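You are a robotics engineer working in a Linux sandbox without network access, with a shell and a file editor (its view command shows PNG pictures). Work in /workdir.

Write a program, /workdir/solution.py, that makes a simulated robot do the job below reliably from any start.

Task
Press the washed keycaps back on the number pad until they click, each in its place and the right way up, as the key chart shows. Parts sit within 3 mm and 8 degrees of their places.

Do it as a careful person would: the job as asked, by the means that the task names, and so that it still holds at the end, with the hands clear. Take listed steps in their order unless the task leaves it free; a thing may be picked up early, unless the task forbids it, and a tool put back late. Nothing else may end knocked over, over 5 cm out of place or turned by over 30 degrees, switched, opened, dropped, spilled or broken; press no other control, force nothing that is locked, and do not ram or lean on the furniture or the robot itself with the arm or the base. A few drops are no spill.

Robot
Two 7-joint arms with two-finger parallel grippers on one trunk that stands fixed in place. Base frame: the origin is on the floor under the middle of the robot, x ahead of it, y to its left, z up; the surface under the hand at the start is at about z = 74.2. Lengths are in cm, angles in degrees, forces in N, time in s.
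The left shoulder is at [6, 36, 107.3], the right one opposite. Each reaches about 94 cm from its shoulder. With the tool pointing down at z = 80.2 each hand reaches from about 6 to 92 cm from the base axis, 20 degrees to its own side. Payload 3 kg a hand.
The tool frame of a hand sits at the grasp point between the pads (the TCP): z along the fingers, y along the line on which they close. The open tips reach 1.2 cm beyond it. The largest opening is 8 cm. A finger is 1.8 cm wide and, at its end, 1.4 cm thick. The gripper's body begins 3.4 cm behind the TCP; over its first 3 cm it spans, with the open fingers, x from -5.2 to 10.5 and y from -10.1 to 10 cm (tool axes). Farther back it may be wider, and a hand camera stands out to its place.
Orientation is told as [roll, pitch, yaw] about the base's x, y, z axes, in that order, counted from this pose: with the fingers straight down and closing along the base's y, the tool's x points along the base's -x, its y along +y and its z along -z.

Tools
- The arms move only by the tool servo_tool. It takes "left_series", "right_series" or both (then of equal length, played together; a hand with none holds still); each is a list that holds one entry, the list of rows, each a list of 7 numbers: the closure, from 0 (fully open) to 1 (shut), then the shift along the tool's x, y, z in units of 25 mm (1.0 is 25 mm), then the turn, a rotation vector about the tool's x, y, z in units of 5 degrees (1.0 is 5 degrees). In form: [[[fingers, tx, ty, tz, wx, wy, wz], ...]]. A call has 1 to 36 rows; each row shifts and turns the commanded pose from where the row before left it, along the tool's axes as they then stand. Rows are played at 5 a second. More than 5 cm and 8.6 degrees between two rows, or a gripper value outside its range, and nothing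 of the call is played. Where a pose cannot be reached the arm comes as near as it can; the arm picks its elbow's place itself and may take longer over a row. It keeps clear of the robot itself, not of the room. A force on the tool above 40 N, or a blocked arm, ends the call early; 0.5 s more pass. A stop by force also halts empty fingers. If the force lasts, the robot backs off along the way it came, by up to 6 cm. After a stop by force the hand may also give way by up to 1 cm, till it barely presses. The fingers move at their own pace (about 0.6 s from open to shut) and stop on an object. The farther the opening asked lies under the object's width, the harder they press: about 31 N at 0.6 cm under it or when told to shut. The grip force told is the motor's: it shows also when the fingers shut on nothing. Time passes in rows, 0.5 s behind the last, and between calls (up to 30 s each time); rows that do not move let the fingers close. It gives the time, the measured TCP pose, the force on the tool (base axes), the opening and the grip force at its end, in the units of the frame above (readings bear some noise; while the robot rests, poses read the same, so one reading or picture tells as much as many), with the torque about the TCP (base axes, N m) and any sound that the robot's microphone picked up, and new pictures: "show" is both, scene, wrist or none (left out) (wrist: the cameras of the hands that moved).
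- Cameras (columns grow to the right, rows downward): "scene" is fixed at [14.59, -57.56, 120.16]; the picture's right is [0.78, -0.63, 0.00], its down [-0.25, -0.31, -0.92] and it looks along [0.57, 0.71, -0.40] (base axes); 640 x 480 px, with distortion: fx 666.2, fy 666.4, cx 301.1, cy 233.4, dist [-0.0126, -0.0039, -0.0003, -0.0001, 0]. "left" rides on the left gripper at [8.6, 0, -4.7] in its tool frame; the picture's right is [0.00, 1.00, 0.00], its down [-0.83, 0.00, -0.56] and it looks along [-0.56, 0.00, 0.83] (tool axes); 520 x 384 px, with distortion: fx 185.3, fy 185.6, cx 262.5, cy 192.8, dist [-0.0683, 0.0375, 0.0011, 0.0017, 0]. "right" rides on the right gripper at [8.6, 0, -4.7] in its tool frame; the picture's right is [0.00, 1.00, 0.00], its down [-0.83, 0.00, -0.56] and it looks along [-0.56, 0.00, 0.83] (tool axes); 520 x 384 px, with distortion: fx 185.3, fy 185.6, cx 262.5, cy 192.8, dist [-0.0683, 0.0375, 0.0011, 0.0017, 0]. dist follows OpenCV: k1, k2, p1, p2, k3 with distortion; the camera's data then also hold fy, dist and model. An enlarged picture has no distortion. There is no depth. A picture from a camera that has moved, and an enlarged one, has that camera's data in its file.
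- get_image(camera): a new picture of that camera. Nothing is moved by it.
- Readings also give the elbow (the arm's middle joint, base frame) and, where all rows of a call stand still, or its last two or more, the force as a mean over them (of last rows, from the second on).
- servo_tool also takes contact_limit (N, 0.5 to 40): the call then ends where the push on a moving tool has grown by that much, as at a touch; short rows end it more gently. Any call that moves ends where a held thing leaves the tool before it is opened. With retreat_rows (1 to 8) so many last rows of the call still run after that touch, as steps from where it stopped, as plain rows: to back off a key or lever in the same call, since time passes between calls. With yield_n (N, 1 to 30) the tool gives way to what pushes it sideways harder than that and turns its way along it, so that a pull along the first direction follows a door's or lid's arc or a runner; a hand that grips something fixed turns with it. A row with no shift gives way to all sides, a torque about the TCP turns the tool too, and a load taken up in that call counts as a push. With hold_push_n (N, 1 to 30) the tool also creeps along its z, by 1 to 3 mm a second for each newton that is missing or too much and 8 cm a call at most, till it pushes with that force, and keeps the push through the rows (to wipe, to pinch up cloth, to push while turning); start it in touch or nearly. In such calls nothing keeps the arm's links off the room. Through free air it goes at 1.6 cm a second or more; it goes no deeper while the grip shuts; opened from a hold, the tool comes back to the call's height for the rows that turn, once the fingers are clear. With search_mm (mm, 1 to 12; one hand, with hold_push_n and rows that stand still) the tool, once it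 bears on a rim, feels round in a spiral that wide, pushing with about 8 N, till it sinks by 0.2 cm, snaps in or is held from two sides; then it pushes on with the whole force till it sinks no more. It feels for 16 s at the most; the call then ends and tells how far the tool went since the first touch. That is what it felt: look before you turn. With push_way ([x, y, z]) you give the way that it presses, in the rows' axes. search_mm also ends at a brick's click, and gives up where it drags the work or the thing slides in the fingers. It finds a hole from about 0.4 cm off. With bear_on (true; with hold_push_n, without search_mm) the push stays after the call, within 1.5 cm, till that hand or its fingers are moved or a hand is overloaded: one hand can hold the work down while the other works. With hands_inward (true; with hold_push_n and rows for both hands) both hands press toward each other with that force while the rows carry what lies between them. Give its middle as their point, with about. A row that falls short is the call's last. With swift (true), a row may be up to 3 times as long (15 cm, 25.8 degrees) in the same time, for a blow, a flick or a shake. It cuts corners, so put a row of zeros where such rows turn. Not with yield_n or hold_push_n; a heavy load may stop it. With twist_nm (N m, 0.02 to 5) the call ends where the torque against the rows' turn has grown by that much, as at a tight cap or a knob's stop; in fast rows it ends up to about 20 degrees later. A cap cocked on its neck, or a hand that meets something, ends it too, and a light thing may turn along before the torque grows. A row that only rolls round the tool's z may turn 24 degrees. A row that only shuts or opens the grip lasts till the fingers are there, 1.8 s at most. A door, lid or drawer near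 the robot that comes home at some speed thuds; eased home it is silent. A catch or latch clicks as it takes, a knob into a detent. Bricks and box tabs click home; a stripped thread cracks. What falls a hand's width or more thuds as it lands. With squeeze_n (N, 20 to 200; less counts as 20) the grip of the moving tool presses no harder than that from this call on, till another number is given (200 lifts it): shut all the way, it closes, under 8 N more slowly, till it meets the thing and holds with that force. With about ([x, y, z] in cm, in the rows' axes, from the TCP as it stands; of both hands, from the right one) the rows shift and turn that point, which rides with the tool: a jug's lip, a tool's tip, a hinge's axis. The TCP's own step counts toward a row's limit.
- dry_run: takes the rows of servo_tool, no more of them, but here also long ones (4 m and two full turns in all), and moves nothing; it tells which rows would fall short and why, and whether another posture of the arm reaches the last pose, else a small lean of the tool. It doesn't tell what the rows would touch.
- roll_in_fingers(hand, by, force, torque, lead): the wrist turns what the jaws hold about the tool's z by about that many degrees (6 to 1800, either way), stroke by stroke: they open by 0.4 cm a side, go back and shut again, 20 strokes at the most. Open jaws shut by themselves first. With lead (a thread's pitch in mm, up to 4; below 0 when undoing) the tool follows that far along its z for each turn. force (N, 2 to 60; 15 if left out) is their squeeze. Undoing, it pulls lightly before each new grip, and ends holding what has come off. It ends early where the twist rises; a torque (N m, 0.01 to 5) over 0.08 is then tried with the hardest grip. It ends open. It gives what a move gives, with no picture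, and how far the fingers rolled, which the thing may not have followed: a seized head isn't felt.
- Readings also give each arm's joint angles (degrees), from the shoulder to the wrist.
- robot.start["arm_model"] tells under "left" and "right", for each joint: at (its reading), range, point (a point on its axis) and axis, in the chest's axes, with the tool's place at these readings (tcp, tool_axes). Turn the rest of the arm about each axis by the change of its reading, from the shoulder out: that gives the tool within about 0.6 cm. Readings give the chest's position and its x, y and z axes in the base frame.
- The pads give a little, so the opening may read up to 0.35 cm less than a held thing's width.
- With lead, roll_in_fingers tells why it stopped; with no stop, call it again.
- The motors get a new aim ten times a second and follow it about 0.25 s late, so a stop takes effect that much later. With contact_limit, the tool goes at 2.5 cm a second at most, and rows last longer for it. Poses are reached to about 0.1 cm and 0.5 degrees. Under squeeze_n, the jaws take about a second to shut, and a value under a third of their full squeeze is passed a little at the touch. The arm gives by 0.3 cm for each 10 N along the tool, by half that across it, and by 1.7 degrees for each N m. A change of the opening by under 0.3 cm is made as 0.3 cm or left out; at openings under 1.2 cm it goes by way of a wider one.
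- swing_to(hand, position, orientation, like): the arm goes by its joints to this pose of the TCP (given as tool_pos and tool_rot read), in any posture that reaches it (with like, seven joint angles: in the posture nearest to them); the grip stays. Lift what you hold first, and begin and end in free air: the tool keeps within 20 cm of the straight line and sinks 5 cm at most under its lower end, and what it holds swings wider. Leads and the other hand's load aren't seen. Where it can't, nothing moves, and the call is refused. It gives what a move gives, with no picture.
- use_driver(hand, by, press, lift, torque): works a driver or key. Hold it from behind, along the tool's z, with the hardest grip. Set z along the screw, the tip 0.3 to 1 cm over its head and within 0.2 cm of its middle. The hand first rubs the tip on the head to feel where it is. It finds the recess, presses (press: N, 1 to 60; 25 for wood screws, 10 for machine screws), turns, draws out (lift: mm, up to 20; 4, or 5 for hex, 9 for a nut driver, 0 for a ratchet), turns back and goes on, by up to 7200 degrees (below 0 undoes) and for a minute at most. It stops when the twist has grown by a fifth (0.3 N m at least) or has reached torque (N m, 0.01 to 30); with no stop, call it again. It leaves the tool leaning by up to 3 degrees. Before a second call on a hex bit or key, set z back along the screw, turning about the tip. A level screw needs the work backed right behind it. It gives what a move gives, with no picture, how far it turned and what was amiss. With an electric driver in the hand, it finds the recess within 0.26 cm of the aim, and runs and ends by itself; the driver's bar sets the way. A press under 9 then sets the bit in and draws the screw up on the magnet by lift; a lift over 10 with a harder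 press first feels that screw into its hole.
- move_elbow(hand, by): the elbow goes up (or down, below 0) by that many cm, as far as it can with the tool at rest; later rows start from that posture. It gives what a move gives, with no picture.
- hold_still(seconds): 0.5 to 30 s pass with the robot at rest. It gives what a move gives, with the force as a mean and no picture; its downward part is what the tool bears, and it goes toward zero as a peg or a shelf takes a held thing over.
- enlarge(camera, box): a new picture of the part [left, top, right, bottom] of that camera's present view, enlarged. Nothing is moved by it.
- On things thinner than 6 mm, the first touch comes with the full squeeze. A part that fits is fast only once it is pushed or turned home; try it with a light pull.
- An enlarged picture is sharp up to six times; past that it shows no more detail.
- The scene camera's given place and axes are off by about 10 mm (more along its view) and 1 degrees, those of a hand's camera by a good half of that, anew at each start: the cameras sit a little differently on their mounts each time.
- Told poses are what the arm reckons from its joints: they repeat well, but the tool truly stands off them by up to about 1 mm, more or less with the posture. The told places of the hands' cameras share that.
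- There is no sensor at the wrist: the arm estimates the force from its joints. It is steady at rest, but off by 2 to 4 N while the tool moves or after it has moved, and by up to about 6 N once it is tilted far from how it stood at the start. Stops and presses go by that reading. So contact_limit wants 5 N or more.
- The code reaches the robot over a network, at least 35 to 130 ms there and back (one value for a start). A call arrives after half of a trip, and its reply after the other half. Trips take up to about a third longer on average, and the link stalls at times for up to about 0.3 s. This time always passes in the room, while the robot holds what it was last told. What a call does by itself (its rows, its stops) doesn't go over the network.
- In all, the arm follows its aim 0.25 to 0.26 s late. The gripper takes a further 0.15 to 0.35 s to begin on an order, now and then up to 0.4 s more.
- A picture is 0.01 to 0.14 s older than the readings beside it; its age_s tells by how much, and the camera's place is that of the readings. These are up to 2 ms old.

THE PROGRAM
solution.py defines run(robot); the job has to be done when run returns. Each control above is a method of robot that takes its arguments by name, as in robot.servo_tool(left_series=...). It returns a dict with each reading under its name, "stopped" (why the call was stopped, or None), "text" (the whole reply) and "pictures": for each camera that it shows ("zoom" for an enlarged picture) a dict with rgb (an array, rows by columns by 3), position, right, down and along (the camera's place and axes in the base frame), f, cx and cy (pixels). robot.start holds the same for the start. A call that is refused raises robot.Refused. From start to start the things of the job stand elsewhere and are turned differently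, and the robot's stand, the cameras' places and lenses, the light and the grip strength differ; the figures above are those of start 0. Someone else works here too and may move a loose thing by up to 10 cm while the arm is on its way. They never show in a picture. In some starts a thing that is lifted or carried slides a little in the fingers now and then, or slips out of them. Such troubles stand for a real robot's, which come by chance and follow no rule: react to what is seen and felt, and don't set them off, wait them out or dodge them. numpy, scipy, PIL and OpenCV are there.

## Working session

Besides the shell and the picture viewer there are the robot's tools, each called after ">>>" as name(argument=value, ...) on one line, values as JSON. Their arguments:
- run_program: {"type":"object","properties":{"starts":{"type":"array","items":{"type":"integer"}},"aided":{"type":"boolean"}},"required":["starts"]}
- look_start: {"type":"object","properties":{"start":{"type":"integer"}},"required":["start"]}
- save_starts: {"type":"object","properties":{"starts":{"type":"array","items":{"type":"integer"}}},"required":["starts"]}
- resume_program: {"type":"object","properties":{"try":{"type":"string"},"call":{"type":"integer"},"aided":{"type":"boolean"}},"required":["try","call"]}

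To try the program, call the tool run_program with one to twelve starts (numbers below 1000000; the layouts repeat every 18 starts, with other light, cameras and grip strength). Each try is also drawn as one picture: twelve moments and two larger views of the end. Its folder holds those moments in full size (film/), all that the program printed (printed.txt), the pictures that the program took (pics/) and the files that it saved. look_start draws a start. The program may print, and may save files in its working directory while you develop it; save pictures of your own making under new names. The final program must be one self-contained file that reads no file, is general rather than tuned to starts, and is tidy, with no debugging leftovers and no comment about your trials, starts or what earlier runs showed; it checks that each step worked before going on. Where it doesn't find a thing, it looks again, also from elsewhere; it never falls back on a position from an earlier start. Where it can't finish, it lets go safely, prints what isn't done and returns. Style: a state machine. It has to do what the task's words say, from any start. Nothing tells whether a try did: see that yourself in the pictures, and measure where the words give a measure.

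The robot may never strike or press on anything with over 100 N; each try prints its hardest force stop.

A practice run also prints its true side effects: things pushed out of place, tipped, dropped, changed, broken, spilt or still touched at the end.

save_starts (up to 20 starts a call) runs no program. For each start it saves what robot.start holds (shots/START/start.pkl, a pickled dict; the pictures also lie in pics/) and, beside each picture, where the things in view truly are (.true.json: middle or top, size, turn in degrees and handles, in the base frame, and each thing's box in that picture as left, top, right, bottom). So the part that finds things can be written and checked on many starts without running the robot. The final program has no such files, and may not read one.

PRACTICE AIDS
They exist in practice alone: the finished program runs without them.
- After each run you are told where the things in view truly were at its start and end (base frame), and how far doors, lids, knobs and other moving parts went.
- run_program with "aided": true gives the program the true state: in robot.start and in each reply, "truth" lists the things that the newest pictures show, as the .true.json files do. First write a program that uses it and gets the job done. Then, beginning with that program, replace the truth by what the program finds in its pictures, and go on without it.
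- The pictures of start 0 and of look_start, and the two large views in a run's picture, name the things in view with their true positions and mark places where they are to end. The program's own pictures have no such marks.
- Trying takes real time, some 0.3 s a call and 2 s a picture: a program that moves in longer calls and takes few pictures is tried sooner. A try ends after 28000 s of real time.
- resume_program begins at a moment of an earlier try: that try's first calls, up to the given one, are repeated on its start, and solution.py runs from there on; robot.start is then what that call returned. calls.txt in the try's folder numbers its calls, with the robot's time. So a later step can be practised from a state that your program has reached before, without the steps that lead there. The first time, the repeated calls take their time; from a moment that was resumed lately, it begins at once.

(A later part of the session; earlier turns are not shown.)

```bash
cd /workdir && cat src/f_arm.py src/g_plan.py
```

```text
# ---------------------------------------------------------------- the arms

def shell(box, spacing):
    """Points on the faces of a box."""
    axes = [np.linspace(low, high, int(np.ceil((high - low) / spacing)) + 1) for low, high in box]
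    points = np.array(list(itertools.product(*axes)))
    return points[np.isclose(points[..., None], np.array(box)).any(axis=(1, 2))]


HAND_BODY = np.vstack([shell(box, 1.4) for box in HAND_BOXES])
FINGER_END = shell(((-FINGER_HALF, FINGER_HALF), (0, FINGER_THICK), (-1.0, TIP)), 0.35)


def finger_ends(opening):
    """Points on the ends of both fingers, in the tool's axes."""
    return np.vstack([(FINGER_END + [0, opening / 2, 0]) * [1, side, 1] for side in (-1, 1)])


def finger_shape(side, opening):
    """A whole finger's corners in the tool's axes; side is 1 or -1."""
    sections = ((TIP, FINGER_HALF, 0.0, FINGER_THICK), (-1.0, 1.0, 0.0, 1.6), (-3.4, 1.2, 1.0, 3.2))
    return np.array([[edge * half, side * (opening / 2 + y), z]
                     for z, half, inner, outer in sections for edge in (-1, 1) for y in (inner, outer)])


class Arm:
    """One arm with its hand and camera."""

    def __init__(self, robot, side):
        self.robot, self.side = robot, side
        self.outward = 1 if side == "left" else -1
        self.readings = robot.start
        model = robot.start["arm_model"][side]
        self.shoulder = np.add(robot.start["chest position"], model["point"][0])
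        self.wrist_range = np.sort(np.multiply(model["range"][6], self.outward))
        self.lens = robot.start["pictures"][side]
        self.camera = inverse(self.tool) @ camera_frame(self.lens)
        self.mount = np.eye(4)
        self.pad = None  # the pad as this arm has it
        self.closure = 0.0
        self.aim = tool_pose(self.tool, 0.0)  # the commanded pose, which the rows continue
        self.doubt = 1.0  # the variance of that, over the variance of a pose at rest

    @property
    def tool(self):
        return tool_frame(np.r_[self.readings[self.side + "_tool_pos"], self.readings[self.side + "_tool_rot"]])

    @property
    def pose(self):
        return tool_pose(self.tool, self.aim[5])

    @property
    def eye(self):
        return (self.tool @ self.camera @ self.mount)[:3, 3]

    @property
    def opening(self):
        return self.readings[self.side + "_opening"]

    @property
    def force(self):
        return np.array(self.readings[self.side + "_ft_force"])

    @property
    def twisted(self):
        """Whether the upper arm has rolled so far that the shoulder may run out of range."""
        return abs(self.readings[self.side + "_joint angles"][2]) > 60

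    def untwist(self):
        """Take up the plain posture, elbow up, for the present pose."""
        bearing = heading(self.aim[:3] - self.shoulder)
        like = [-self.outward * bearing, 20, 0, 110, 0, 55, self.outward * (self.aim[5] - bearing)]
        try:
            self.readings = self.robot.swing_to(hand=self.side, position=self.aim[:3].tolist(),
                                                orientation=self.aim[3:].tolist(), like=like)
        except self.robot.Refused as refusal:
            print(f"The {self.side} arm keeps its posture: {refusal}")
        self.aim, self.doubt = self.pose, 100.0
        note('  untwist', self.side, self.readings[self.side + "_joint angles"])  #DBG

    def spare_reach(self, pose):
        """The cm left before the arm is stretched; below zero also where the wrist can't turn so far."""
        tool = tool_frame(pose)
        axis = tool[:3, 2]
        inward = self.shoulder - (tool[:3, 3] - WRIST_TO_TCP * axis)
        across = inward - (inward @ axis) * axis
        stretch = np.hypot(np.linalg.norm(across) - WRIST_OFFSET, inward @ axis)
        nominal = pose[5] - heading(pose[:3] - self.shoulder)
        turn = nominal + wrap(np.degrees(np.arctan2(across @ tool[:3, 1], across @ tool[:3, 0])) - nominal)
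        low, high = self.wrist_range
        lean = np.degrees(np.arcsin(axis @ direction(heading(inward))))
        return min(ARM_LENGTH - stretch, (turn - low - 4) / 3, (high - 4 - turn) / 3, (MOST_INWARD_LEAN - lean) / 3)

    def pose_for(self, tool):
        """The pose of a tool frame, with the yaw inside the wrist's range if it can be."""
        return tool_pose(tool, self.wrist_range.mean() + heading(tool[:3, 3] - self.shoulder))

    def move(self, *poses, opening=None, step=4.0, rest=0, loaded=False, **options):
        """Go through these poses, then stand for some rows; returns why it stopped, or None."""
        if opening is not None:
            self.closure = float(np.clip(1 - opening / FULL_OPENING, 0, 1))
        track = [self.aim]
        for pose in poses:
            track += steps_between(track[-1], pose, step, min(8.0, 4.0 * step))
        track += track[-1:] * rest
        frames = [tool_frame(pose) for pose in track]
        rows = [[self.closure, *(difference(*pair) / ROW_UNITS).tolist()] for pair in zip(frames, frames[1:])]
        self.doubt += (apart(track[0], track[-1]) / 20) ** 2
        for first in range(0, len(rows), MOST_ROWS):
            self.readings = self.robot.servo_tool(**{self.side + "_series": [rows[first:first + MOST_ROWS]]},
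                                                  **options)
            self.aim = track[min(first + MOST_ROWS, len(rows))]
            if self.readings["stopped"]:
                self.aim, self.doubt = self.pose, 100.0
                return self.readings["stopped"]
        lag = self.pose - self.aim
        if rest >= 2 and not loaded:
            if np.abs(lag[:3]).max() > 0.2 or np.abs(lag[3:]).max() > 1:
                self.doubt = 100.0
            gain = self.doubt / (self.doubt + 1)
            self.aim, self.doubt = self.aim + gain * lag, gain + 0.1
        return None

    def ease_down(self, pose, **options):
        """Come down onto a pose ever more slowly, which is how the motors meet it most closely."""
        return self.move(*(raised(pose, by) for by in (1.2, 0.85, 0.55, 0.3, 0.12, 0)), step=1.2, rest=4, **options)

    def press(self, pose):
        """From just above, push down past a pose step by step until something snaps; tells whether it did.

        The arm gives sideways under the load; each step makes up for that, so that the push is straight.
        """
        self.move(raised(pose, 0.3), step=0.5, rest=3)
        at_rest, aside, snapped = self.force, np.zeros(6), False
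        for depth in np.arange(0.7, 3.1, 0.35):
            stopped = self.move(raised(pose, -depth) + aside, step=0.4, rest=2, loaded=True)
            force = self.force - at_rest
            snapped = "snap" in self.readings["text"]
            note('    push', round(depth, 2), force, aside[:2], self.pose - pose, heard(self.readings), stopped)  #DBG
            if snapped or stopped or force[2] > MOST_PRESS:
                break
            aside[:2] += SIDE_GIVE * force[:2]
        self.move(raised(pose, 0.3), raised(pose, 2), step=1, rest=2)
        return snapped

    def look(self, points=None):
        """An enlarged picture of these points (of all in view, if none), with the fingers ruled out."""
        size = np.array(self.lens["rgb"].shape[1::-1])
        low, high = np.zeros(2), size - 1
        if points is not None:
            pixels = View(self.lens, self.tool @ self.camera, self.mount).project(points)
            middle = (pixels.min(axis=0) + pixels.max(axis=0)) / 2
            half = (size - 1) / 2 * np.clip((np.ptp(pixels, axis=0) / size).max(), 1 / MOST_ZOOM, 1)
            middle = np.clip(middle, half, size - 1 - half)
            low, high = middle - half, middle + half
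        box = [int(round(edge)) for edge in (*low, *high)]
        picture = self.robot.enlarge(camera=self.side, box=box)["pictures"]["zoom"]
        keep(self, picture)  #DBG
        view = View(picture, self.tool @ self.camera, self.mount)
        for side in (-1, 1):
            view.hide(apply(self.tool, finger_shape(side, self.opening)))
        return view


def steps_between(first, second, step, turn):
    change = np.asarray(second, float) - first
    count = int(np.ceil(max(np.linalg.norm(change[:3]) / step, np.abs(change[3:]).sum() / turn, 1)))
    return [first + change * (k + 1) / count for k in range(count)]


def raised(pose, by):
    return pose + np.array([0, 0, by, 0, 0, 0])


# ---------------------------------------------------------------- the room

def box_gaps(points, place, box):
    box = np.array(box)
    return (np.abs(apply(inverse(place), points) - box.mean(axis=1)) - np.ptp(box, axis=1) / 2).max(axis=1)


def cap_box(key):
    return *np.outer(CAP_HALF[key], [-1, 1]), (0, CAP_HEIGHT)


def box_around(point, half):
    return point + corners([(-half, half), (-half, half), (0, CAP_HEIGHT)])


class Room:
    """What is known to stand on the table, and the ways between it."""

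    def __init__(self):
        self.table = TABLE
        self.pad = None
        self.stand = None
        self.seated = {FITTED}
        self.loose = {}  # the frame of each loose cap that has been read
        self.spots = []  # the places of things that haven't

    def known_caps(self):
        return {key: self.pad @ frame(SLOT[key] + [0, 0, SEAT]) for key in self.seated} | self.loose

    def things(self, but=None, stems=True):
        """The pad's case and bare stems, the caps but one, and the unread things: (frame, box)."""
        things = [(self.pad, (*PAD_BOX[:2], (PAD_BOX[2][0], 0)))]
        things += [(self.pad @ frame(SLOT[key]), STEM_BOX) for key in KEYS if stems and key not in self.seated]
        things += [(place, cap_box(key)) for key, place in self.known_caps().items() if key != but]
        return things + [(frame(spot), SPOT_BOX) for spot in self.spots]

    def gap(self, points, but=None):
        """The least gap between these points and the stand or the things on the table but one."""
        if self.stand is None:
            return np.inf
        gaps = [self.off_stand(points).min()]
        points = points[points[:, 2] < self.table + 7]
        if len(points):
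            middle = points.mean(axis=0)
            span = np.linalg.norm(points - middle, axis=1).max()
            gaps += [box_gaps(points, place, box).min() for place, box in self.things(but)
                     if apart(place[:, 3], middle) < span + np.ptp(box) + 3]
        return min(gaps)

    def relief(self, margin, but=None, stems=True):
        """A function that gives the height of what is under points, or within a margin of that."""
        to_pad = inverse(level(self.pad[:3, 3] * [1, 1, 0], heading(self.pad[:, 0])))
        solids = np.array([apply(to_pad @ place, corners(box)) for place, box in self.things(but, stems)])
        low, high = solids.min(axis=1), solids.max(axis=1)

        def heights(points):
            at = apply(to_pad, points)[:, None, :2]
            over = ((at > low[:, :2] - margin) & (at < high[:, :2] + margin)).all(axis=2)
            return np.where(over, high[:, 2], self.table).max(axis=1)
        return heights

    def has_room(self, cap, leeway):
        """Whether a cap can lie so, rather than inside the table or another thing."""
        return min(self.gap(middle_of(cap)[None]), middle_of(cap)[2] - self.table - 0.3) > -leeway

    def astray(self, key):
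        """Whether a loose cap lies otherwise than upright on the table."""
        return tilt_of(self.loose[key]) > 8 or self.loose[key][2, 3] > self.table + 0.6

    def clearance(self, pose):
        """The least gap between the hand's body and the things around."""
        points = apply(tool_frame(pose), HAND_BODY)
        return min(points[:, 2].min() - self.table, self.gap(np.vstack([points, pose[:3] + [0, 0, 4]])))

    def off_stand(self, points):
        ahead, left, up = apply(inverse(self.stand), points).T
        lean = np.radians(BOARD_LEAN)
        depth, half, height = np.max(STAND, axis=0)
        return np.max([up * np.sin(lean) - ahead * np.cos(lean), np.abs(left) - half,
                       ahead - depth, up - height], axis=0)

    def allows(self, arm, *poses, leeway=0.0):
        return (all(arm.spare_reach(pose) > SPARE_REACH - leeway for pose in poses)
                and all(self.clearance(pose) > SPARE_GAP - leeway for pose in poses))

    def viewpoint(self, arm, target, distance, angle, pitch=0, yaw=0):
        """A pose with the target this far from the camera and this many degrees off the tool's z, or None.

        The hand leans toward its shoulder and keeps farther off where it must.
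        """
        for lean, farther in ((0, 0), (15, 0), (30, 3), (45, 8)):
            sight = (distance + farther) * np.array([-np.sin(np.radians(angle)), 0, np.cos(np.radians(angle))])
            axes = euler(0, -lean, heading(target - arm.shoulder)) @ euler(0, pitch, yaw) @ FINGERS_DOWN
            pose = arm.pose_for(frame(target - axes @ (arm.camera[:3, 3] + sight), axes))
            if self.allows(arm, pose) and pose[2] > self.table + CRUISE_HEIGHT - 0.8 and pitch - lean > -60:
                return pose
        return None

    def route(self, arm, goal, height=CRUISE_HEIGHT):
        """Waypoints that pass over the caps and the pad and keep off the stand, or None."""
        start = arm.aim
        ends = [raised(pose, max(self.table + height - pose[2], 0)) for pose in (start, goal)]
        for pull, lift in ((0, 0), (5, 1), (10, 3), (16, 3), (24, 6)):
            inner = [raised(pose, lift) - np.r_[pull * direction(heading(pose[:3] - arm.shoulder)), 0, 0, 0]
                     for pose in ends]
            way = [ends[0], *(inner if pull else []), ends[1]]
            track = [pose for pair in zip(way, way[1:]) for pose in steps_between(*pair, 2.0, 8.0)]
            reach = min(SPARE_REACH, arm.spare_reach(ends[0])) - 0.3
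            gap = min(SPARE_GAP, self.clearance(ends[0])) - 0.1
            if all(arm.spare_reach(pose) > reach and self.clearance(pose) > gap for pose in track):
                way = [start, *way, goal]
                return [pose for before, pose in zip(way, way[1:]) if not np.allclose(before, pose)] or [goal]
        return None


# ---------------------------------------------------------------- choosing grips

# grip: the tool in the cap's axes; rest: the cap's frame at a stop on the table, if one is planned.
Plan = namedtuple("Plan", "key arm grip rest")


def grip_frame(turn, pitch, short=0.0):
    """The tool in a cap's axes, the fingers' lowest corner just over the rim and so far short of the middle."""
    lean = np.radians(pitch)
    position = np.sign(pitch) * short * direction(turn)
    position[2] = GRIP_HEIGHT + TIP * np.cos(lean) + FINGER_HALF * abs(np.sin(lean))
    return tool_frame([*position, 0, pitch, turn])


# Grips that will do for bringing a cap nearer, the plainest first; askew, the fingers turn the cap as they shut.
FETCH_GRIPS = [grip_frame(turn + skew, pitch, short) for short, skew, pitch, turn in sorted(
    itertools.product((0, 0.6), (0, 10, -10, 20, -20, 30, -30), range(-25, 51, 5), (0, 90, 270, 180)),
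    key=lambda grip: 50 * grip[0] + 1.5 * abs(grip[1]) + abs(grip[2]))]


def grip_width(key, grip):
    return np.ptp(CAP_SHAPE[key] @ grip[:3, 1])


def pinched(grip):
    """A cap's frame in the tool's axes, once the fingers have turned it square and pushed it to the middle."""
    cap = inverse(grip)
    axis = cap[:3, np.abs(cap[1, :3]).argmax()]
    turn = Rotation.align_vectors([[0, np.sign(axis[1]), 0]], [axis])[0].as_matrix()
    return frame(middle_of(cap) * [1, 0, 1], turn @ cap[:3, :3]) @ frame([0, 0, -CAP_HEIGHT / 2])


def upright(cap):
    return level(cap[:3, 3], heading(cap[:, 0]))


def release_height(room, key, grip):
    """How low a cap can be held over its slot with the fingers clear of the pad, also as they open."""
    width = grip_width(key, grip)
    points = apply(room.pad @ frame(SLOT[key]) @ grip, np.vstack([finger_ends(width), finger_ends(width + SLACK)]))
    return max(LOW_RELEASE, (room.relief(0.05, key)(points) - points[:, 2]).max() + 0.1)


def can_take(room, arm, key, cap, grip, leeway=0.0):
    pose = arm.pose_for(cap @ grip)
    return (room.allows(arm, pose, raised(pose, LOOK_LIFT), leeway=leeway)
            and room.gap(apply(cap @ grip, finger_ends(grip_width(key, grip) + SLACK)), but=key) > 0.3 - leeway / 2)


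def grips_for_slot(room, arms, key):
    """The (arm, grip) pairs that put a cap on its stem, with the least lean and from lowest down."""
    for pitch in (0, 8, 16, -8, 24):
        options = []
        for turn, arm in itertools.product((0, 90, 270, 180), arms):
            grip = grip_frame(turn, pitch)
            height = release_height(room, key, grip)
            pose = arm.pose_for(room.pad @ frame(SLOT[key] + [0, 0, height]) @ grip)
            if room.allows(arm, pose, raised(pose, LOOK_LIFT)):
                options.append((height, arm, grip))
        if options:
            lowest = min(height for height, _, _ in options)
            return [(arm, grip) for height, arm, grip in options if height < lowest + 0.2]
    return []


def free_places(room, key):
    """Frames for a cap on the table beside the pad, well clear of everything."""
    for ahead, left in sorted(itertools.product(range(-16, 5, 2), range(-22, 23, 2)), key=lambda at: np.hypot(*at)):
        place = apply(room.pad, [ahead, left, -SLIDER_HEIGHT])
        if room.gap(box_around(place, 1.5), but=key) > 2.6:
            yield from (level(place, heading(room.pad[:, 0]) + turn) for turn in (0, 90, -90, 180))


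def make_plan(room, arms, key, failures):
    """How to bring a loose cap to its slot, or to a place from which that can be done; None if neither."""
    cap = upright(room.loose[key])
    arms = sorted(arms, key=lambda arm: max(apart(arm.shoulder, cap[:, 3]), apart(arm.shoulder, room.pad[:, 3])))
    final = deque(grips_for_slot(room, arms, key))
    final.rotate(-failures)
    for arm, grip in final:
        if can_take(room, arm, key, cap, grip):
            return Plan(key, arm, grip, None)
    for grip, arm in itertools.product(FETCH_GRIPS if final else [], arms):
        if can_take(room, arm, key, cap, grip):
            for rest in free_places(room, key):
                if can_take(room, arm, key, rest, grip) and any(
                        can_take(room, other, key, rest, other_grip) for other, other_grip in final):
                    return Plan(key, arm, grip, rest)
    return None


def on_stem(lie):
    """Whether a cap that is so far from resting on a stem does rest on it."""
    return np.linalg.norm(lie[:3]) < 0.25 and np.abs(lie[3:5]).max() < 4.5 and abs(lie[5]) < 6.5


def bite(key, cap, axis):
    """How much of a cap's two flanks across this axis the fingers cover; where they slope, it counts less."""
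    half = np.r_[CAP_HALF[key], CAP_HEIGHT / 2]
    spans = [[-1, 1] if each == axis else np.linspace(-0.92, 0.92, 12) for each in range(3)]
    points = np.array(list(itertools.product(*spans))) * half + [0, 0, half[2]]
    worth = np.where((points[:, 2] < CAP_PROFILE[1][0]) & (axis < 2), 1.0, 0.3) * 4 * half.prod() / half[axis] / 144
    x, y, z = apply(cap, points).T
    covered = worth * (np.abs(x) < FINGER_HALF) * (z < TIP - 0.03)
    return min(covered[y > 0].sum(), covered[y < 0].sum())


def tilt_at(pitch, held):
    return tilt_of(tool_frame([0, 0, 0, 0, pitch, 0]) @ held)


def pinches(room, key):
    """(cost, grip) for a cap as it lies. A good one is deep, square to the cap, and lets the hand set it upright."""
    cap = room.loose[key]
    hull = apply(cap, CAP_SHAPE[key])
    astride = tilt_of(cap) < 12 and min(apart(apply(room.pad, slot), cap[:, 3]) for slot in SLOT.values()) < 0.25
    relief = room.relief(0.08, key, stems=not astride)
    for axis, side, skew, pitch in itertools.product(range(3), (90, -90), (0, 15, -15, 30, -30), (0, -20, 20, 50)):
        yaw = heading(cap[:, axis]) + side + skew
        askew = np.degrees(np.arccos(min(abs(cap[:3, axis] @ direction(yaw + 90)), 1)))
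        if askew > 42:
            continue
        tool = tool_frame([*middle_of(cap), 0, pitch, yaw])
        span = apply(inverse(tool), hull)[:, 1]
        half = (np.ptp(span) + SLACK) / 2 + FINGER_THICK
        swept = shell(((-FINGER_HALF, FINGER_HALF), (-half, half), (-0.5, TIP)), 0.4)
        for shift in np.arange(-1.0, 1.1, 0.2):
            moved = frame(shift * direction(yaw)) @ tool @ frame([0, (span.min() + span.max()) / 2, -0.6])
            points = apply(moved, swept)
            moved[2, 3] += (np.maximum(relief(points), hull[:, 2].min() + 0.03) - points[:, 2]).max() + 0.12
            grip = inverse(cap) @ moved
            hold = bite(key, inverse(grip), axis)
            if hold > 0.04:
                tilt = min(tilt_at(each, pinched(grip)) for each in PITCHES)
                yield (askew / 50 - np.sqrt(2 * min(hold, 0.8)) + max(tilt - 15, 0) / 100
                       + abs(pitch) / 300 + abs(shift) / 20), grip


def pinch_plan(room, arms, key, failures):
    """How to take hold of a cap in any position, to set it on the table; None if the fingers have no room."""
    cap, tried = room.loose[key], []
    for _, grip in sorted(pinches(room, key), key=lambda pinch: pinch[0]):
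        if any(abs(grip[:3, 1] @ plan.grip[:3, 1]) > 0.9 for plan in tried):
            continue
        for arm in sorted(arms, key=lambda arm: apart(arm.shoulder, cap[:, 3])):
            pose = arm.pose_for(cap @ grip)
            if room.allows(arm, pose, raised(pose, 3), leeway=0.2):
                tried.append(Plan(key, arm, grip, None))
                break
        if len(tried) > failures:
            break
    return tried[failures % len(tried)] if tried else None


def rest_frames(room, arm, key, held):
    """Frames for a held cap on a free place of the table, as nearly upright as the hand can bring it."""
    for pitch in sorted(PITCHES, key=lambda pitch: tilt_at(pitch, held) + abs(pitch) / 10):
        for place in free_places(room, key):
            yaw = heading(place[:, 0]) if abs(pitch) < 25 else heading(place[:3, 3] - arm.shoulder) + 180
            cap = tool_frame([0, 0, 0, 0, pitch, yaw]) @ held
            lowest = apply(cap, CAP_SHAPE[key])[:, 2].min()
            yield frame(place[:3, 3] - [*middle_of(cap)[:2], lowest]) @ cap


def press_poses(room, arms, key):
    """Each (arm, pose) that has the end of one open finger on a seated cap, and the other beside the keys."""
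    for arm, turn, side in itertools.product(arms, (0, 180, 90, 270), (1, -1)):
        top = arm.pad @ level(SLOT[key] + [0, 0, SEAT + CAP_HEIGHT], turn)
        pose = arm.pose_for(top @ tool_frame([0, side * (FULL_OPENING + FINGER_THICK) / 2, TIP, 0, 0, 0]))
        if room.allows(arm, raised(pose, -1), raised(pose, 3)):
            yield arm, pose
```

```bash
cd /workdir && cat src/h_job.py; cat res.py x4.py sr1.py plan1.py lg.sh sm.sh lk2.py
```

```text
# ---------------------------------------------------------------- the job

# Distance, angle off the tool's z, pitch and yaw.
CALIBRATION_VIEWS = ((16, 34, 0, 0), (14, 5, 0, 0), (15, 25, 0, 75), (13, 45, 0, 75), (14, 20, 20, 0),
                     (15, 25, 0, -75), (13, 45, 0, -75), (14, 30, -20, 0), (22, 40, -25, 0))
SWEEP = ((58, 22), (82, 24), (82, -22), (58, -20), (58, 0), (84, 0), (76, 44), (76, -42), (44, 30), (44, -30))
STRAY_VIEWS = ((16, 15, 0, 0), *((16, 50, 0, yaw) for yaw in (0, 72, 144, -72, -144)))
MOST_TRIES = 8


class Job:
    """The state machine: each state is a method that returns the next one, or None at the end."""

    def __init__(self, robot):
        self.arms = [Arm(robot, side) for side in ("left", "right")]
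        self.arm = self.arms[0]  # the one at work; the other is parked
        self.room = Room()
        self.plan = None
        self.held = None  # the cap's frame in the tool's axes
        self.tries = Counter()

    def run(self):
        state = self.find_pad
        state = getattr(self, DBG.get('first', 'find_pad'))  #DBG
        while state is not None:
            snapshot(self, state)  #DBG
            state = state()

    # ---- moving and looking

    def park(self, arm):
        pose = np.array([60, 50 * arm.outward, 93, 0, 0, 0], float)
        arm.move(*self.room.route(arm, pose) or [raised(arm.aim, 10), pose], opening=FULL_OPENING, rest=1)
        if arm.twisted:
            arm.untwist()

    def go(self, arm, pose, opening=None):
        """Bring a hand to a pose by a free way; tells whether it is there."""
        way = None if pose is None else self.room.route(arm, pose, CRUISE_HEIGHT if self.held is None else CARRY_HEIGHT)
        if way is None:
            note('  no way', arm.side, arm.aim, pose) if pose is not None else 0  #DBG
            return False
        if arm is not self.arm:
            self.park(self.arm)
            self.arm = arm
        stopped = arm.move(*way, opening=opening, rest=4)
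        if arm.twisted and self.held is None and not stopped:
            self.park(arm)
            stopped = arm.move(*self.room.route(arm, pose) or [], opening=opening, rest=4)
        if stopped or np.abs(arm.pose - pose).max() > 1: note('  go', arm.side, pose, arm.pose - pose, stopped)  #DBG
        return not stopped and np.linalg.norm(arm.pose[:3] - pose[:3]) < 1

    def lift(self, by, **options):
        return self.arm.move(raised(self.arm.aim, by), step=1.2, rest=2, **options)

    def visit(self, target, *sight):
        """Bring a camera to look at a place; tells whether one could."""
        arms = sorted(self.arms, key=lambda arm: apart(arm.shoulder, target) - 4 * (arm is self.arm))
        return any(self.go(arm, self.room.viewpoint(arm, target, *sight), FULL_OPENING) for arm in arms)

    def missing(self):
        return [key for key in ORDER if key not in self.room.seated and key not in self.room.loose]

    def read_at(self, place, likely=None):
        """Read the cap at a place on the table and note where it lies; returns its key or None."""
        room = self.room
        view = self.arm.look(box_around(place, 2.6))
        around, spread = level(place, 0), [0.3, 0.3, 0.3, 3, 3, 5]
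        key = None
        if likely is not None:
            key, cap = read_cap(view, [likely], upright(room.loose[likely]), 1.0, spread, range(-16, 17, 8))
        if key is None:
            key, cap = read_cap(view, set(KEYS) - room.seated, around, 1.5, spread)
        note('  read', key, place, truth_error(key, cap))  #DBG
        room.loose = {other: at for other, at in room.loose.items() if apart(at[:, 3], place) > 1.2}
        if key is not None:
            room.loose[key] = cap
            room.spots = [spot for spot in room.spots if apart(spot, cap[:, 3]) > 2]
        return key

    def scan(self, target):
        """Look over the table around a place and read the caps that are new there."""
        if not self.visit(np.r_[target[:2], self.room.table], 27, 20):
            return
        room, view = self.room, self.arm.look()
        view.hide(apply(room.pad, corners(PAD_BOX)), 1)
        view.hide(apply(room.stand, STAND))
        eye = view.pose[:3, 3]
        for spot in loose_spots(view, room.table):
            slant = apart(spot, eye) / (eye[2] - room.table)
            if slant > 1.6 or any(apart(spot, cap[:, 3]) < 1.2 for cap in room.loose.values()):
                continue
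            if slant > 1.1 or self.read_at(spot) is None:
                room.spots = [spot] + [other for other in room.spots if apart(spot, other) > 2]

    def examine(self, place):
        """Read the cap at a place from close by, and from another side if need be."""
        for yaw in (0, 70, -70):
            if self.visit(place, 14, 20, 0, yaw) and (key := self.read_at(place)) is not None:
                return key
        return None

    def look_at_slot(self, key):
        """A picture of the keys around a slot, and of the cap in the hand."""
        box = np.clip(SLOT[key] + corners([(-4, 4), (-4, 4), (0, 1.2)]), [-4.7, -3.8, 0], [4.7, 3.8, 2])
        return self.arm.look(np.vstack([apply(self.arm.pad, box), *([] if self.held is None else [self.around_held()])]))

    def around_held(self):
        return apply(self.arm.tool @ self.held, CAP_SHAPE[self.plan.key] * 1.3)

    def follow_pad(self, view, spread, reaches, without=None):
        """Put right the working arm's idea of the pad from a picture; tells whether it showed enough."""
        empty = [key for key in KEYS if key not in self.room.seated and key != without]
        pad, met = fit_pad(view, self.arm.pad, spread, self.room.seated, empty, reaches)
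        note('  pad', met, difference(self.arm.pad, pad))  #DBG
        if met >= 40:
            self.arm.pad = pad
        return met >= 40

    def measure_hold(self, view):
        """Find how the cap sits in the fingers and rule it out of the picture; tells whether it was made out.

        The camera can't tell a shift toward it from one upward. The fingers let the cap ride up or slide
        down, so its place and its lean along their width are kept as they were on the table.
        """
        key, expected = self.plan.key, self.arm.tool @ self.held
        spread = [0, 0.1, 0.2, 3, 0, 2] if abs(self.held[1, 1]) > 0.7 else [0.1, 0, 0.2, 0, 3, 2]
        fits = [fit_legend(view, key, expected @ frame([0, 0, rise]), spread, (0.3, 0.2, 0.15, 0.1, 0.05, 0.03))
                for rise in (-0.15, 0, 0.15)]
        cap, match = fit_legend(view, key, max(fits, key=lambda fit: fit[1])[0], spread)
        note('  hold', round(match, 2), difference(expected, cap), tool_pose(inverse(cap) @ self.arm.tool, 90))  #DBG
        if match > FAIR_MATCH:
            self.held = inverse(self.arm.tool) @ cap
            view.hide(apply(cap, CAP_SHAPE[key]))
        return match > FAIR_MATCH

    # ---- states: getting to know the table

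    def find_pad(self):
        for arm in self.arms:
            self.park(arm)
        for arm, y in zip(self.arms[::-1] * 2, (-5, 5, -28, 28)):
            if not self.go(arm, np.array([50, y, 97, 0, -25, 0])):
                continue
            wide = arm.look()
            place = spot_pad(wide)[1]
            met, pad = match_grid(arm.look(box_around(place - [0, 0, 0.6], 7)), place[2], np.arange(-60, 61, 3))
            if met >= 10:
                pad = level(pad[:3, 3], heading(pad[:, 0]))
                stand, match = find_chart([wide], pad)
                note('  pad', met, pad[:3, 3], heading(pad[:, 0]), 'chart', stand[:3, 3], heading(stand[:, 0]), match)  #DBG
                if match > 0.5:
                    self.room.pad, self.room.stand = pad, stand
                    return self.calibrate
        print("The pad and its chart weren't found.")
        return self.finish

    def calibrate(self):
        """Find how each camera sits on its hand, from pictures of the pad."""
        room, wide = self.room, []
        for arm in sorted(self.arms, key=lambda arm: -apart(arm.shoulder, room.pad[:, 3])):
            views, sights = [], []
            for sight in CALIBRATION_VIEWS:
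                if self.go(arm, room.viewpoint(arm, room.pad[:3, 3], *sight)):
                    view = arm.look(apply(room.pad, corners([(-5.5, 5.5), (-4.5, 4.5), (0, 0)])))
                    met, pad = match_grid(view, room.pad[2, 3], heading(room.pad[:, 0]) + np.arange(-6, 7, 3))
                    if met >= 8:
                        views.append(view)
                        sights.append(pad)
            mount, pad, share = fit_mount(views, sights) if len(views) >= 3 else (None, None, 0)
            note('  mount', arm.side, len(views), round(share, 2), mount is not None and (difference(np.eye(4), mount), pad[:3, 3], heading(pad[:, 0])))  #DBG
            if share < 0.5:
                self.tries["calibrate"] += 1
                print(f"The {arm.side} camera didn't get a good enough look at the pad.")
                return self.find_pad if self.tries["calibrate"] < 3 else self.finish
            arm.mount, arm.pad, room.pad, room.table = mount, pad, pad, pad[2, 3] - SLIDER_HEIGHT
            if self.go(arm, np.array([52, pad[1, 3] + 6 * arm.outward, 97, 0, -25, 0])):
                wide.append(arm.look())
        stand, match = find_chart(wide, room.pad)
        note('  chart', stand[:3, 3], heading(stand[:, 0]), match)  #DBG
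        if match > 0.5:
            room.stand = stand
        return self.survey

    def survey(self):
        """Look the table over until all caps are known."""
        for target in SWEEP[:4]:
            if self.missing():
                self.scan(np.array(target))
        for target in SWEEP[4:]:
            for spot in list(self.room.spots):
                if self.missing() and self.tries[tuple(np.round(spot[:2] / 2))] < 1:
                    self.tries[tuple(np.round(spot[:2] / 2))] += 1
                    self.examine(spot)
            if self.missing():
                self.scan(np.array(target))
        note('  missing', self.missing(), 'spots', self.room.spots)  #DBG
        return self.choose

    # ---- states: one cap

    def choose(self):
        self.held = None
        for key in ORDER:
            if key in self.room.loose and self.tries[key] < MOST_TRIES:
                self.plan = make_plan(self.room, self.arms, key)
                if self.plan is not None:
                    note('==', key, self.plan.arm.side, tool_pose(self.plan.grip, 90), self.plan.rest is not None and self.plan.rest[:2, 3])  #DBG
                    self.tries[key] += 1
                    return self.approach
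        if self.missing() and self.tries["survey"] < 2:
            self.tries["survey"] += 1
            return self.survey
        return self.finish

    def approach(self):
        """See that the cap still lies there, from right above it and from over the grip."""
        key, arm, grip, _ = self.plan
        room, eyes, tops = self.room, [], []
        for back, lift in ((7, 6), (0, LOOK_LIFT)):
            cap = upright(room.loose[key])
            pose = raised(arm.pose_for(cap @ grip), lift)
            pose[:3] += back * direction(pose[5])
            if back and not (room.allows(arm, pose) and room.route(arm, pose)):
                continue
            if not self.go(arm, pose, grip_width(key, grip) + SLACK):
                return self.choose
            if self.read_at(cap[:3, 3], key) != key:
                return self.seek
            eyes.append(arm.eye)
            tops.append(apply(room.loose[key], [0, 0, CAP_HEIGHT]))
        if apart(tops[0], tops[-1]) > 0.3:
            return self.choose
        cap = room.loose[key] = upright(room.loose[key]) if tilt_of(room.loose[key]) < 2.5 else room.loose[key]
        cap[:3, 3] = triangulate(eyes, tops) - CAP_HEIGHT * cap[:3, 2]
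        note('  both', len(tops), tops[0] - tops[-1], cap[:3, 3], round(tilt_of(cap), 1))  #DBG
        return self.grasp if can_take(room, arm, key, upright(cap), grip, 0.3) else self.choose

    def seek(self):
        key = self.plan.key
        place = self.room.loose.pop(key, None)
        if place is not None and self.examine(place[:3, 3]) != key:
            self.scan(place[:3, 3])
        return self.choose if key in self.room.loose else self.survey

    def grasp(self):
        key, arm, grip, rest = self.plan
        cap = self.room.loose[key]
        pose = arm.pose_for(upright(cap) @ grip)
        stopped = arm.move(raised(pose, LOOK_LIFT), raised(pose, 1.8), step=1.5) or arm.ease_down(pose, contact_limit=8)
        note('  down', stopped, arm.pose - pose)  #DBG
        if arm.pose[2] > pose[2] + 0.15:
            self.lift(LOOK_LIFT)
            self.scan(cap[:3, 3])
            return self.choose
        arm.move(opening=0, rest=4)
        self.held = inverse(arm.tool) @ cap
        self.held[1, 3] = 0
        closed = arm.opening  #DBG
        stopped = self.lift(3)
        note('  grip', closed, arm.opening, stopped)  #DBG
        if stopped or arm.opening < 1.3:
            return self.dropped
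        del self.room.loose[key]
        return self.carry if self.measure_hold(arm.look(self.around_held())) and rest is None else self.set_down

    def set_down(self):
        """Put the cap on a free place of the table."""
        key, arm, _, rest = self.plan
        room, grip = self.room, inverse(self.held)
        for place in itertools.chain([] if rest is None else [rest], free_places(room, key)):
            pose = arm.pose_for(place @ grip)
            lowest = apply(tool_frame(pose), finger_ends(arm.opening + SLACK))[:, 2].min()
            pose = raised(pose, max(0.08, room.table + 0.1 - lowest))
            if can_take(room, arm, key, place, grip, 0.3) and room.route(arm, raised(pose, 1.8)):
                if not self.go(arm, raised(pose, 1.8)):
                    return self.dropped
                arm.ease_down(pose, contact_limit=8)
                arm.move(opening=arm.opening + SLACK, rest=4)
                room.loose[key] = place
                self.lift(LOOK_LIFT)
                self.read_at(place[:3, 3], key)
                return self.choose
        return self.finish

    def slot_pose(self, height):
        return self.arm.pose_for(self.arm.pad @ frame(SLOT[self.plan.key] + [0, 0, height]) @ inverse(self.held))

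    def carry(self):
        """Bring the cap over its slot and look at both."""
        key, arm = self.plan[:2]
        if not self.room.allows(arm, self.slot_pose(HOVER), leeway=0.3):
            return self.set_down
        if not self.go(arm, self.slot_pose(HOVER)):
            return self.dropped if arm.opening < 1.3 else self.set_down
        view = self.look_at_slot(key)
        if not self.measure_hold(view) or not self.follow_pad(view, [0.1, 0.1, 0.1, 0.1, 0.1, 0.2], (0.15, 0.1, 0.06, 0.04, 0.03)):
            return self.set_down
        return self.align

    def align(self):
        """Lower the cap until it is right over its stem."""
        key, arm = self.plan[:2]
        for attempt in range(8):
            height = release_height(self.room, key, inverse(self.held))
            pose = self.slot_pose(height)
            if height > 1.55 or not self.room.allows(arm, pose, leeway=0.3):
                break
            stopped = arm.ease_down(pose)
            if arm.opening < 1.3:
                return self.dropped
            view = self.look_at_slot(key)
            if stopped or not self.measure_hold(view):
                break
            self.follow_pad(view, [0.03, 0.03, 0.03, 0.02, 0.02, 0.05], (0.05, 0.04, 0.03))
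            miss = difference(arm.pad @ frame(SLOT[key] + [0, 0, height]), arm.tool @ self.held)
            note('  MISS', round(height, 2), miss)  #DBG
            if np.abs(miss[:2]).max() < 0.045 + 0.005 * attempt and abs(miss[2]) < 0.15 and np.abs(miss[3:]).max() < 2:
                return self.release
        self.lift(3)
        return self.set_down

    def release(self):
        self.arm.move(opening=self.arm.opening + SLACK, rest=4)
        self.held = None
        self.lift(LOOK_LIFT)
        return self.inspect

    def inspect(self):
        """See how the cap lies on its stem."""
        key, arm = self.plan[:2]
        view = self.look_at_slot(key)
        self.follow_pad(view, [0.05, 0.05, 0.05, 0.05, 0.05, 0.1], (0.06, 0.04, 0.03), without=key)
        slot = arm.pad @ frame(SLOT[key] + [0, 0, UNSNAPPED])
        guess = legend_guesses(view, [key], slot, 0.6, range(-16, 17, 8))[0][2]
        cap, match = fit_legend(view, key, guess, [0.3, 0.3, 0.05, 10, 10, 10])
        lie = difference(slot, cap)
        note('  LIE', round(match, 2), lie)  #DBG
        if match > LEAST_MATCH and np.linalg.norm(lie[:3]) < 0.2 and np.abs(lie[3:]).max() < 7:
            return self.press
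        return self.dropped

    def press(self):
        """Press the cap with one finger until it snaps."""
        key, room = self.plan.key, self.room
        options = sorted(press_poses(room, self.arms, key),
                         key=lambda option: (option[0] is not self.arm, abs(option[1][5] - self.arm.aim[5]) // 45,
                                             apart(option[1], option[0].shoulder)))
        for arm, pose in options:
            if not self.go(arm, raised(pose, 1.2), FULL_OPENING):
                continue
            if arm.press(pose):
                room.seated.add(key)
                return self.choose
            break
        return self.finish

    def dropped(self):
        note('  DROPPED', self.arm.pose, self.arm.readings['stopped'])  #DBG
        key = self.plan.key
        self.room.loose.pop(key, None)
        self.held = None
        place = self.arm.pose[:3]
        self.lift(3, opening=FULL_OPENING)
        self.scan(place)
        if key in self.room.loose:
            return self.choose
        on_pad = box_gaps(place[None] * [1, 1, 0] + self.room.pad[:3, 3] * [0, 0, 1], self.room.pad, PAD_BOX)[0] < 0
        target = np.r_[place[:2], self.room.table + 1 + 2 * on_pad]
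        for sight in STRAY_VIEWS:
            if self.visit(target, *sight):
                self.arm.look(box_around(target, 4))
        return self.finish

    def finish(self):
        self.lift(3)
        self.park(self.arm)
        left = [key for key in KEYS if key not in self.room.seated]
        print("Not pressed on: " + ", ".join(left) if left else "All keycaps are pressed on.")


def run(robot):
    robot = Tap(robot)  #DBG
    Job(robot).run()
# usage: res.py RUN CALL [state] [experiment.py] -> solution.py that resumes there
import sys,glob,pickle,base64,os
run=glob.glob(f'runs/{sys.argv[1]}*')[0]; call=int(sys.argv[2]); want=sys.argv[3] if len(sys.argv)>3 else '-'; S=[]
with open(run+'/states.pkl','rb') as f:
    while True:
        try: S.append(pickle.load(f))
        except EOFError: break
S=[s for s in S if s[0]==call]; n,name,blob=next((s for s in S if s[1]==want),S[0]); name=name if want=='-' else want
extra=open(sys.argv[4]).read() if len(sys.argv)>4 else ''
open('/tmp/res_tail.py','w').write(extra+f"\ndef run(robot):\n    restore(robot,{base64.b64encode(blob)!r},{n},{name!r},globals().get('Exp')).run()\n")
os.system('sh mk.sh /tmp/res_tail.py'); print(run,n,name)
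# dataset: drop caps askew on the pad and the table, then take the views
class Exp(Job):
    def run(self):
        rng=np.random.default_rng(SEED); room=self.room; n=0
        for key in ORDER[::-1]:
            if key not in room.loose or n>=len(DROPS): continue
            plan=make_plan(room,self.arms,key)
            if plan is None or plan.rest is not None: continue
            self.plan=plan; self.held=None
            if self.approach()!=self.grasp or self.grasp()!=self.carry: continue
            arm=self.arm; at,pitch=DROPS[n]; n+=1
            at=apply(arm.pad,[*at,0])
            for _ in range(50):
                pose=np.r_[at[:2],room.table+5.8,0,pitch,rng.uniform(-100,100)]
                if room.allows(arm,pose): break
            self.go(arm,pose); arm.move(opening=arm.opening+1,rest=4); self.held=None; self.lift(3,opening=8)
            on_pad=box_gaps(at[None]-[0,0,1],room.pad,PAD_BOX)[0]<0
            target=np.r_[at[:2],room.table+1+2*on_pad]; note('!! dropped',key,target)
            for sight in STRAY_VIEWS:
                if self.visit(target,*sight): self.arm.look(box_around(target,4))
            note('!! truth',DBG['truth'].get(key))
SEED=1
DROPS=[((-9,0),45),((-1,-10),50),((0,.5),30),((2,-1),45),((-2.5,1),45),((-9,6),40),((3,2),10),((1,2.5),45)]
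from lk import *
L=looks(sys.argv[1]); groups={}
for n in sorted(L):
    if L[n]['names']==['run']: groups.setdefault(L[n]['key'],[]).append(n)
for key,g in groups.items():
    if len(sys.argv)>2 and key not in sys.argv[2:]: continue
    d=L[g[-1]]; tr=d['truth'][key]; t=time.time(); V=[view(L[n]) for n in g]
    room=Room(); room.__dict__.update(pad=d['pad'],stand=d['stand'],seated=d['seated'],loose=d['loose'],table=d['table'])
    [hide_known(v,{**{k:d['pad']@frame(SLOT[k]+[0,0,SEAT]) for k in d['seated']},**d['loose']}) for v in V]
    G=stray_guesses(V,key,d['table']+(1 if tr['centre'][2]<75.5 else 3)); print(key,tr['centre'],tr['tilt'],round(time.time()-t,1)); R=[]
    for cap,eye,m,side in G[:8]:
        c=fit_stray(V,key,cap,eye); M=face_matches(V,key,c); mid=apply(c,[[0,0,.6]])
        R.append((backing(M),f"   {side:2d} {m:.2f} back {backing(M):.2f} {np.array(M[:4])} err {mid[0]-tr['centre']} tilt {tilt_of(c):.0f} gap {room.gap(mid):.2f}",np.linalg.norm(mid[0]-tr['centre'])<.4))
    R.sort(key=lambda r:-r[0]); print(R[0][1]); [print(r[1]) for r in R[1:] if r[2]!=R[0][2]][:0] if 0 else print(next((r[1] for r in R[1:] if r[2]!=R[0][2]),'   -'))
print(round(time.time()-t,1))
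import dev,time; dev.load('a','b','c','d','f','g'); from dev import *
np.set_printoptions(suppress=True,linewidth=200,precision=2)
TR=pk('truth.pkl'); LY=pk('lay.pkl')
class R: pass
for L in range(18):
    r=R(); r.start=pk(f'shots/{L}/start.pkl'); A=[Arm(r,'left'),Arm(r,'right')]
    room=Room(); room.pad=level(LY[L]['pad'],(-15,0,15)[L%3]); room.stand=LY[L]['chart'] if L not in(3,6,13) else level(LY[L]['pad']+[16,0,-2],0)
    for a in A: a.pad=room.pad
    room.loose={k:level(np.array(t['centre'])-[0,0,.6],t['yaw']-90) for k,t in TR[L].items() if k in KEYS}
    out=[]; t=time.time()
    for k in ORDER:
        if k not in room.loose: out.append(k+'?'); room.seated.add(k); continue
        s=k[:3]+':'
        for i in range(2):
            p=make_plan(room,A,k)
            if p is None: s+='NONE'+str(room.loose[k][:2,3]); break
            po=tool_pose(p.grip,90); s+=f'{p.arm.side[0]}{po[5]:.0f}'+(f'/{po[4]:.0f}' if abs(po[4])>1 else '')+('s' if apart(po,[0,0])>.1 else '')
            if p.rest is None:
                h=release_height(room,k,p.grip); s+=f'^{h:.2f}' if h>.31 else ''; break
            room.loose[k]=p.rest; s+='>'
        if not list(press_poses(room,A,k)): s+='NOPRESS'
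        del room.loose[k]; room.seated.add(k); out.append(s)
    print(L,' '.join(out),round(time.time()-t,1))
awk -v a=$2 -v b=$3 '$1>=a && $1<=b' runs/$1*/log.txt | sed 's/array//g; s/np.float64//g; s/  */ /g' | cut -c1-190
# short summary of a run: the states and what went wrong
for d in runs/$1*; do echo "#### $d $(tail -1 $d/log.txt | cut -c1-60) tries=$(grep -c '==' $d/log.txt) aligns=$(grep -c MISS $d/log.txt)"; grep -E "LIE|heard|  go |no way|DROP|> survey|missing \['|read None|hold 0\.[0-8]|hold -|!!|> (search|seek|nudge|shove)|found|review" $d/log.txt | grep -v "push" | sed 's/array//g; s/np.float64//g; s/  */ /g' | cut -c1-130 | awk '!/LIE (0.9[5-9]|1.0) \[ ?-?0\.0?[0-9]? +-?0\.0?[0-9]? / && !/> survey None/' | head -${2:-12}; done
# usage: lk2.py RUN:n,n,... RUN:n ... -> v/a.png
from lk import *
ims=[];lab=[]
for a in sys.argv[1:]:
    run,ns=a.split(':'); L=looks(run)
    if '-' in ns: lo,hi=map(int,ns.split('-')); ns=[n for n in sorted(L) if lo<=n<=hi]
    else: ns=[min(L,key=lambda m:abs(m-int(n))) for n in ns.split(',')]
    for n in ns:
        d=L[n]; v=view(d); im=pic(v)
        if d['held'] is not None: outline(im,v,d['key'],d['tool']@d['held'])
        ims.append(im); lab.append(f"{n} {d['names'][-2] if len(d['names'])>1 else ''} {d['key']}")
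mont(ims,3,'v/a.png',lab)
```

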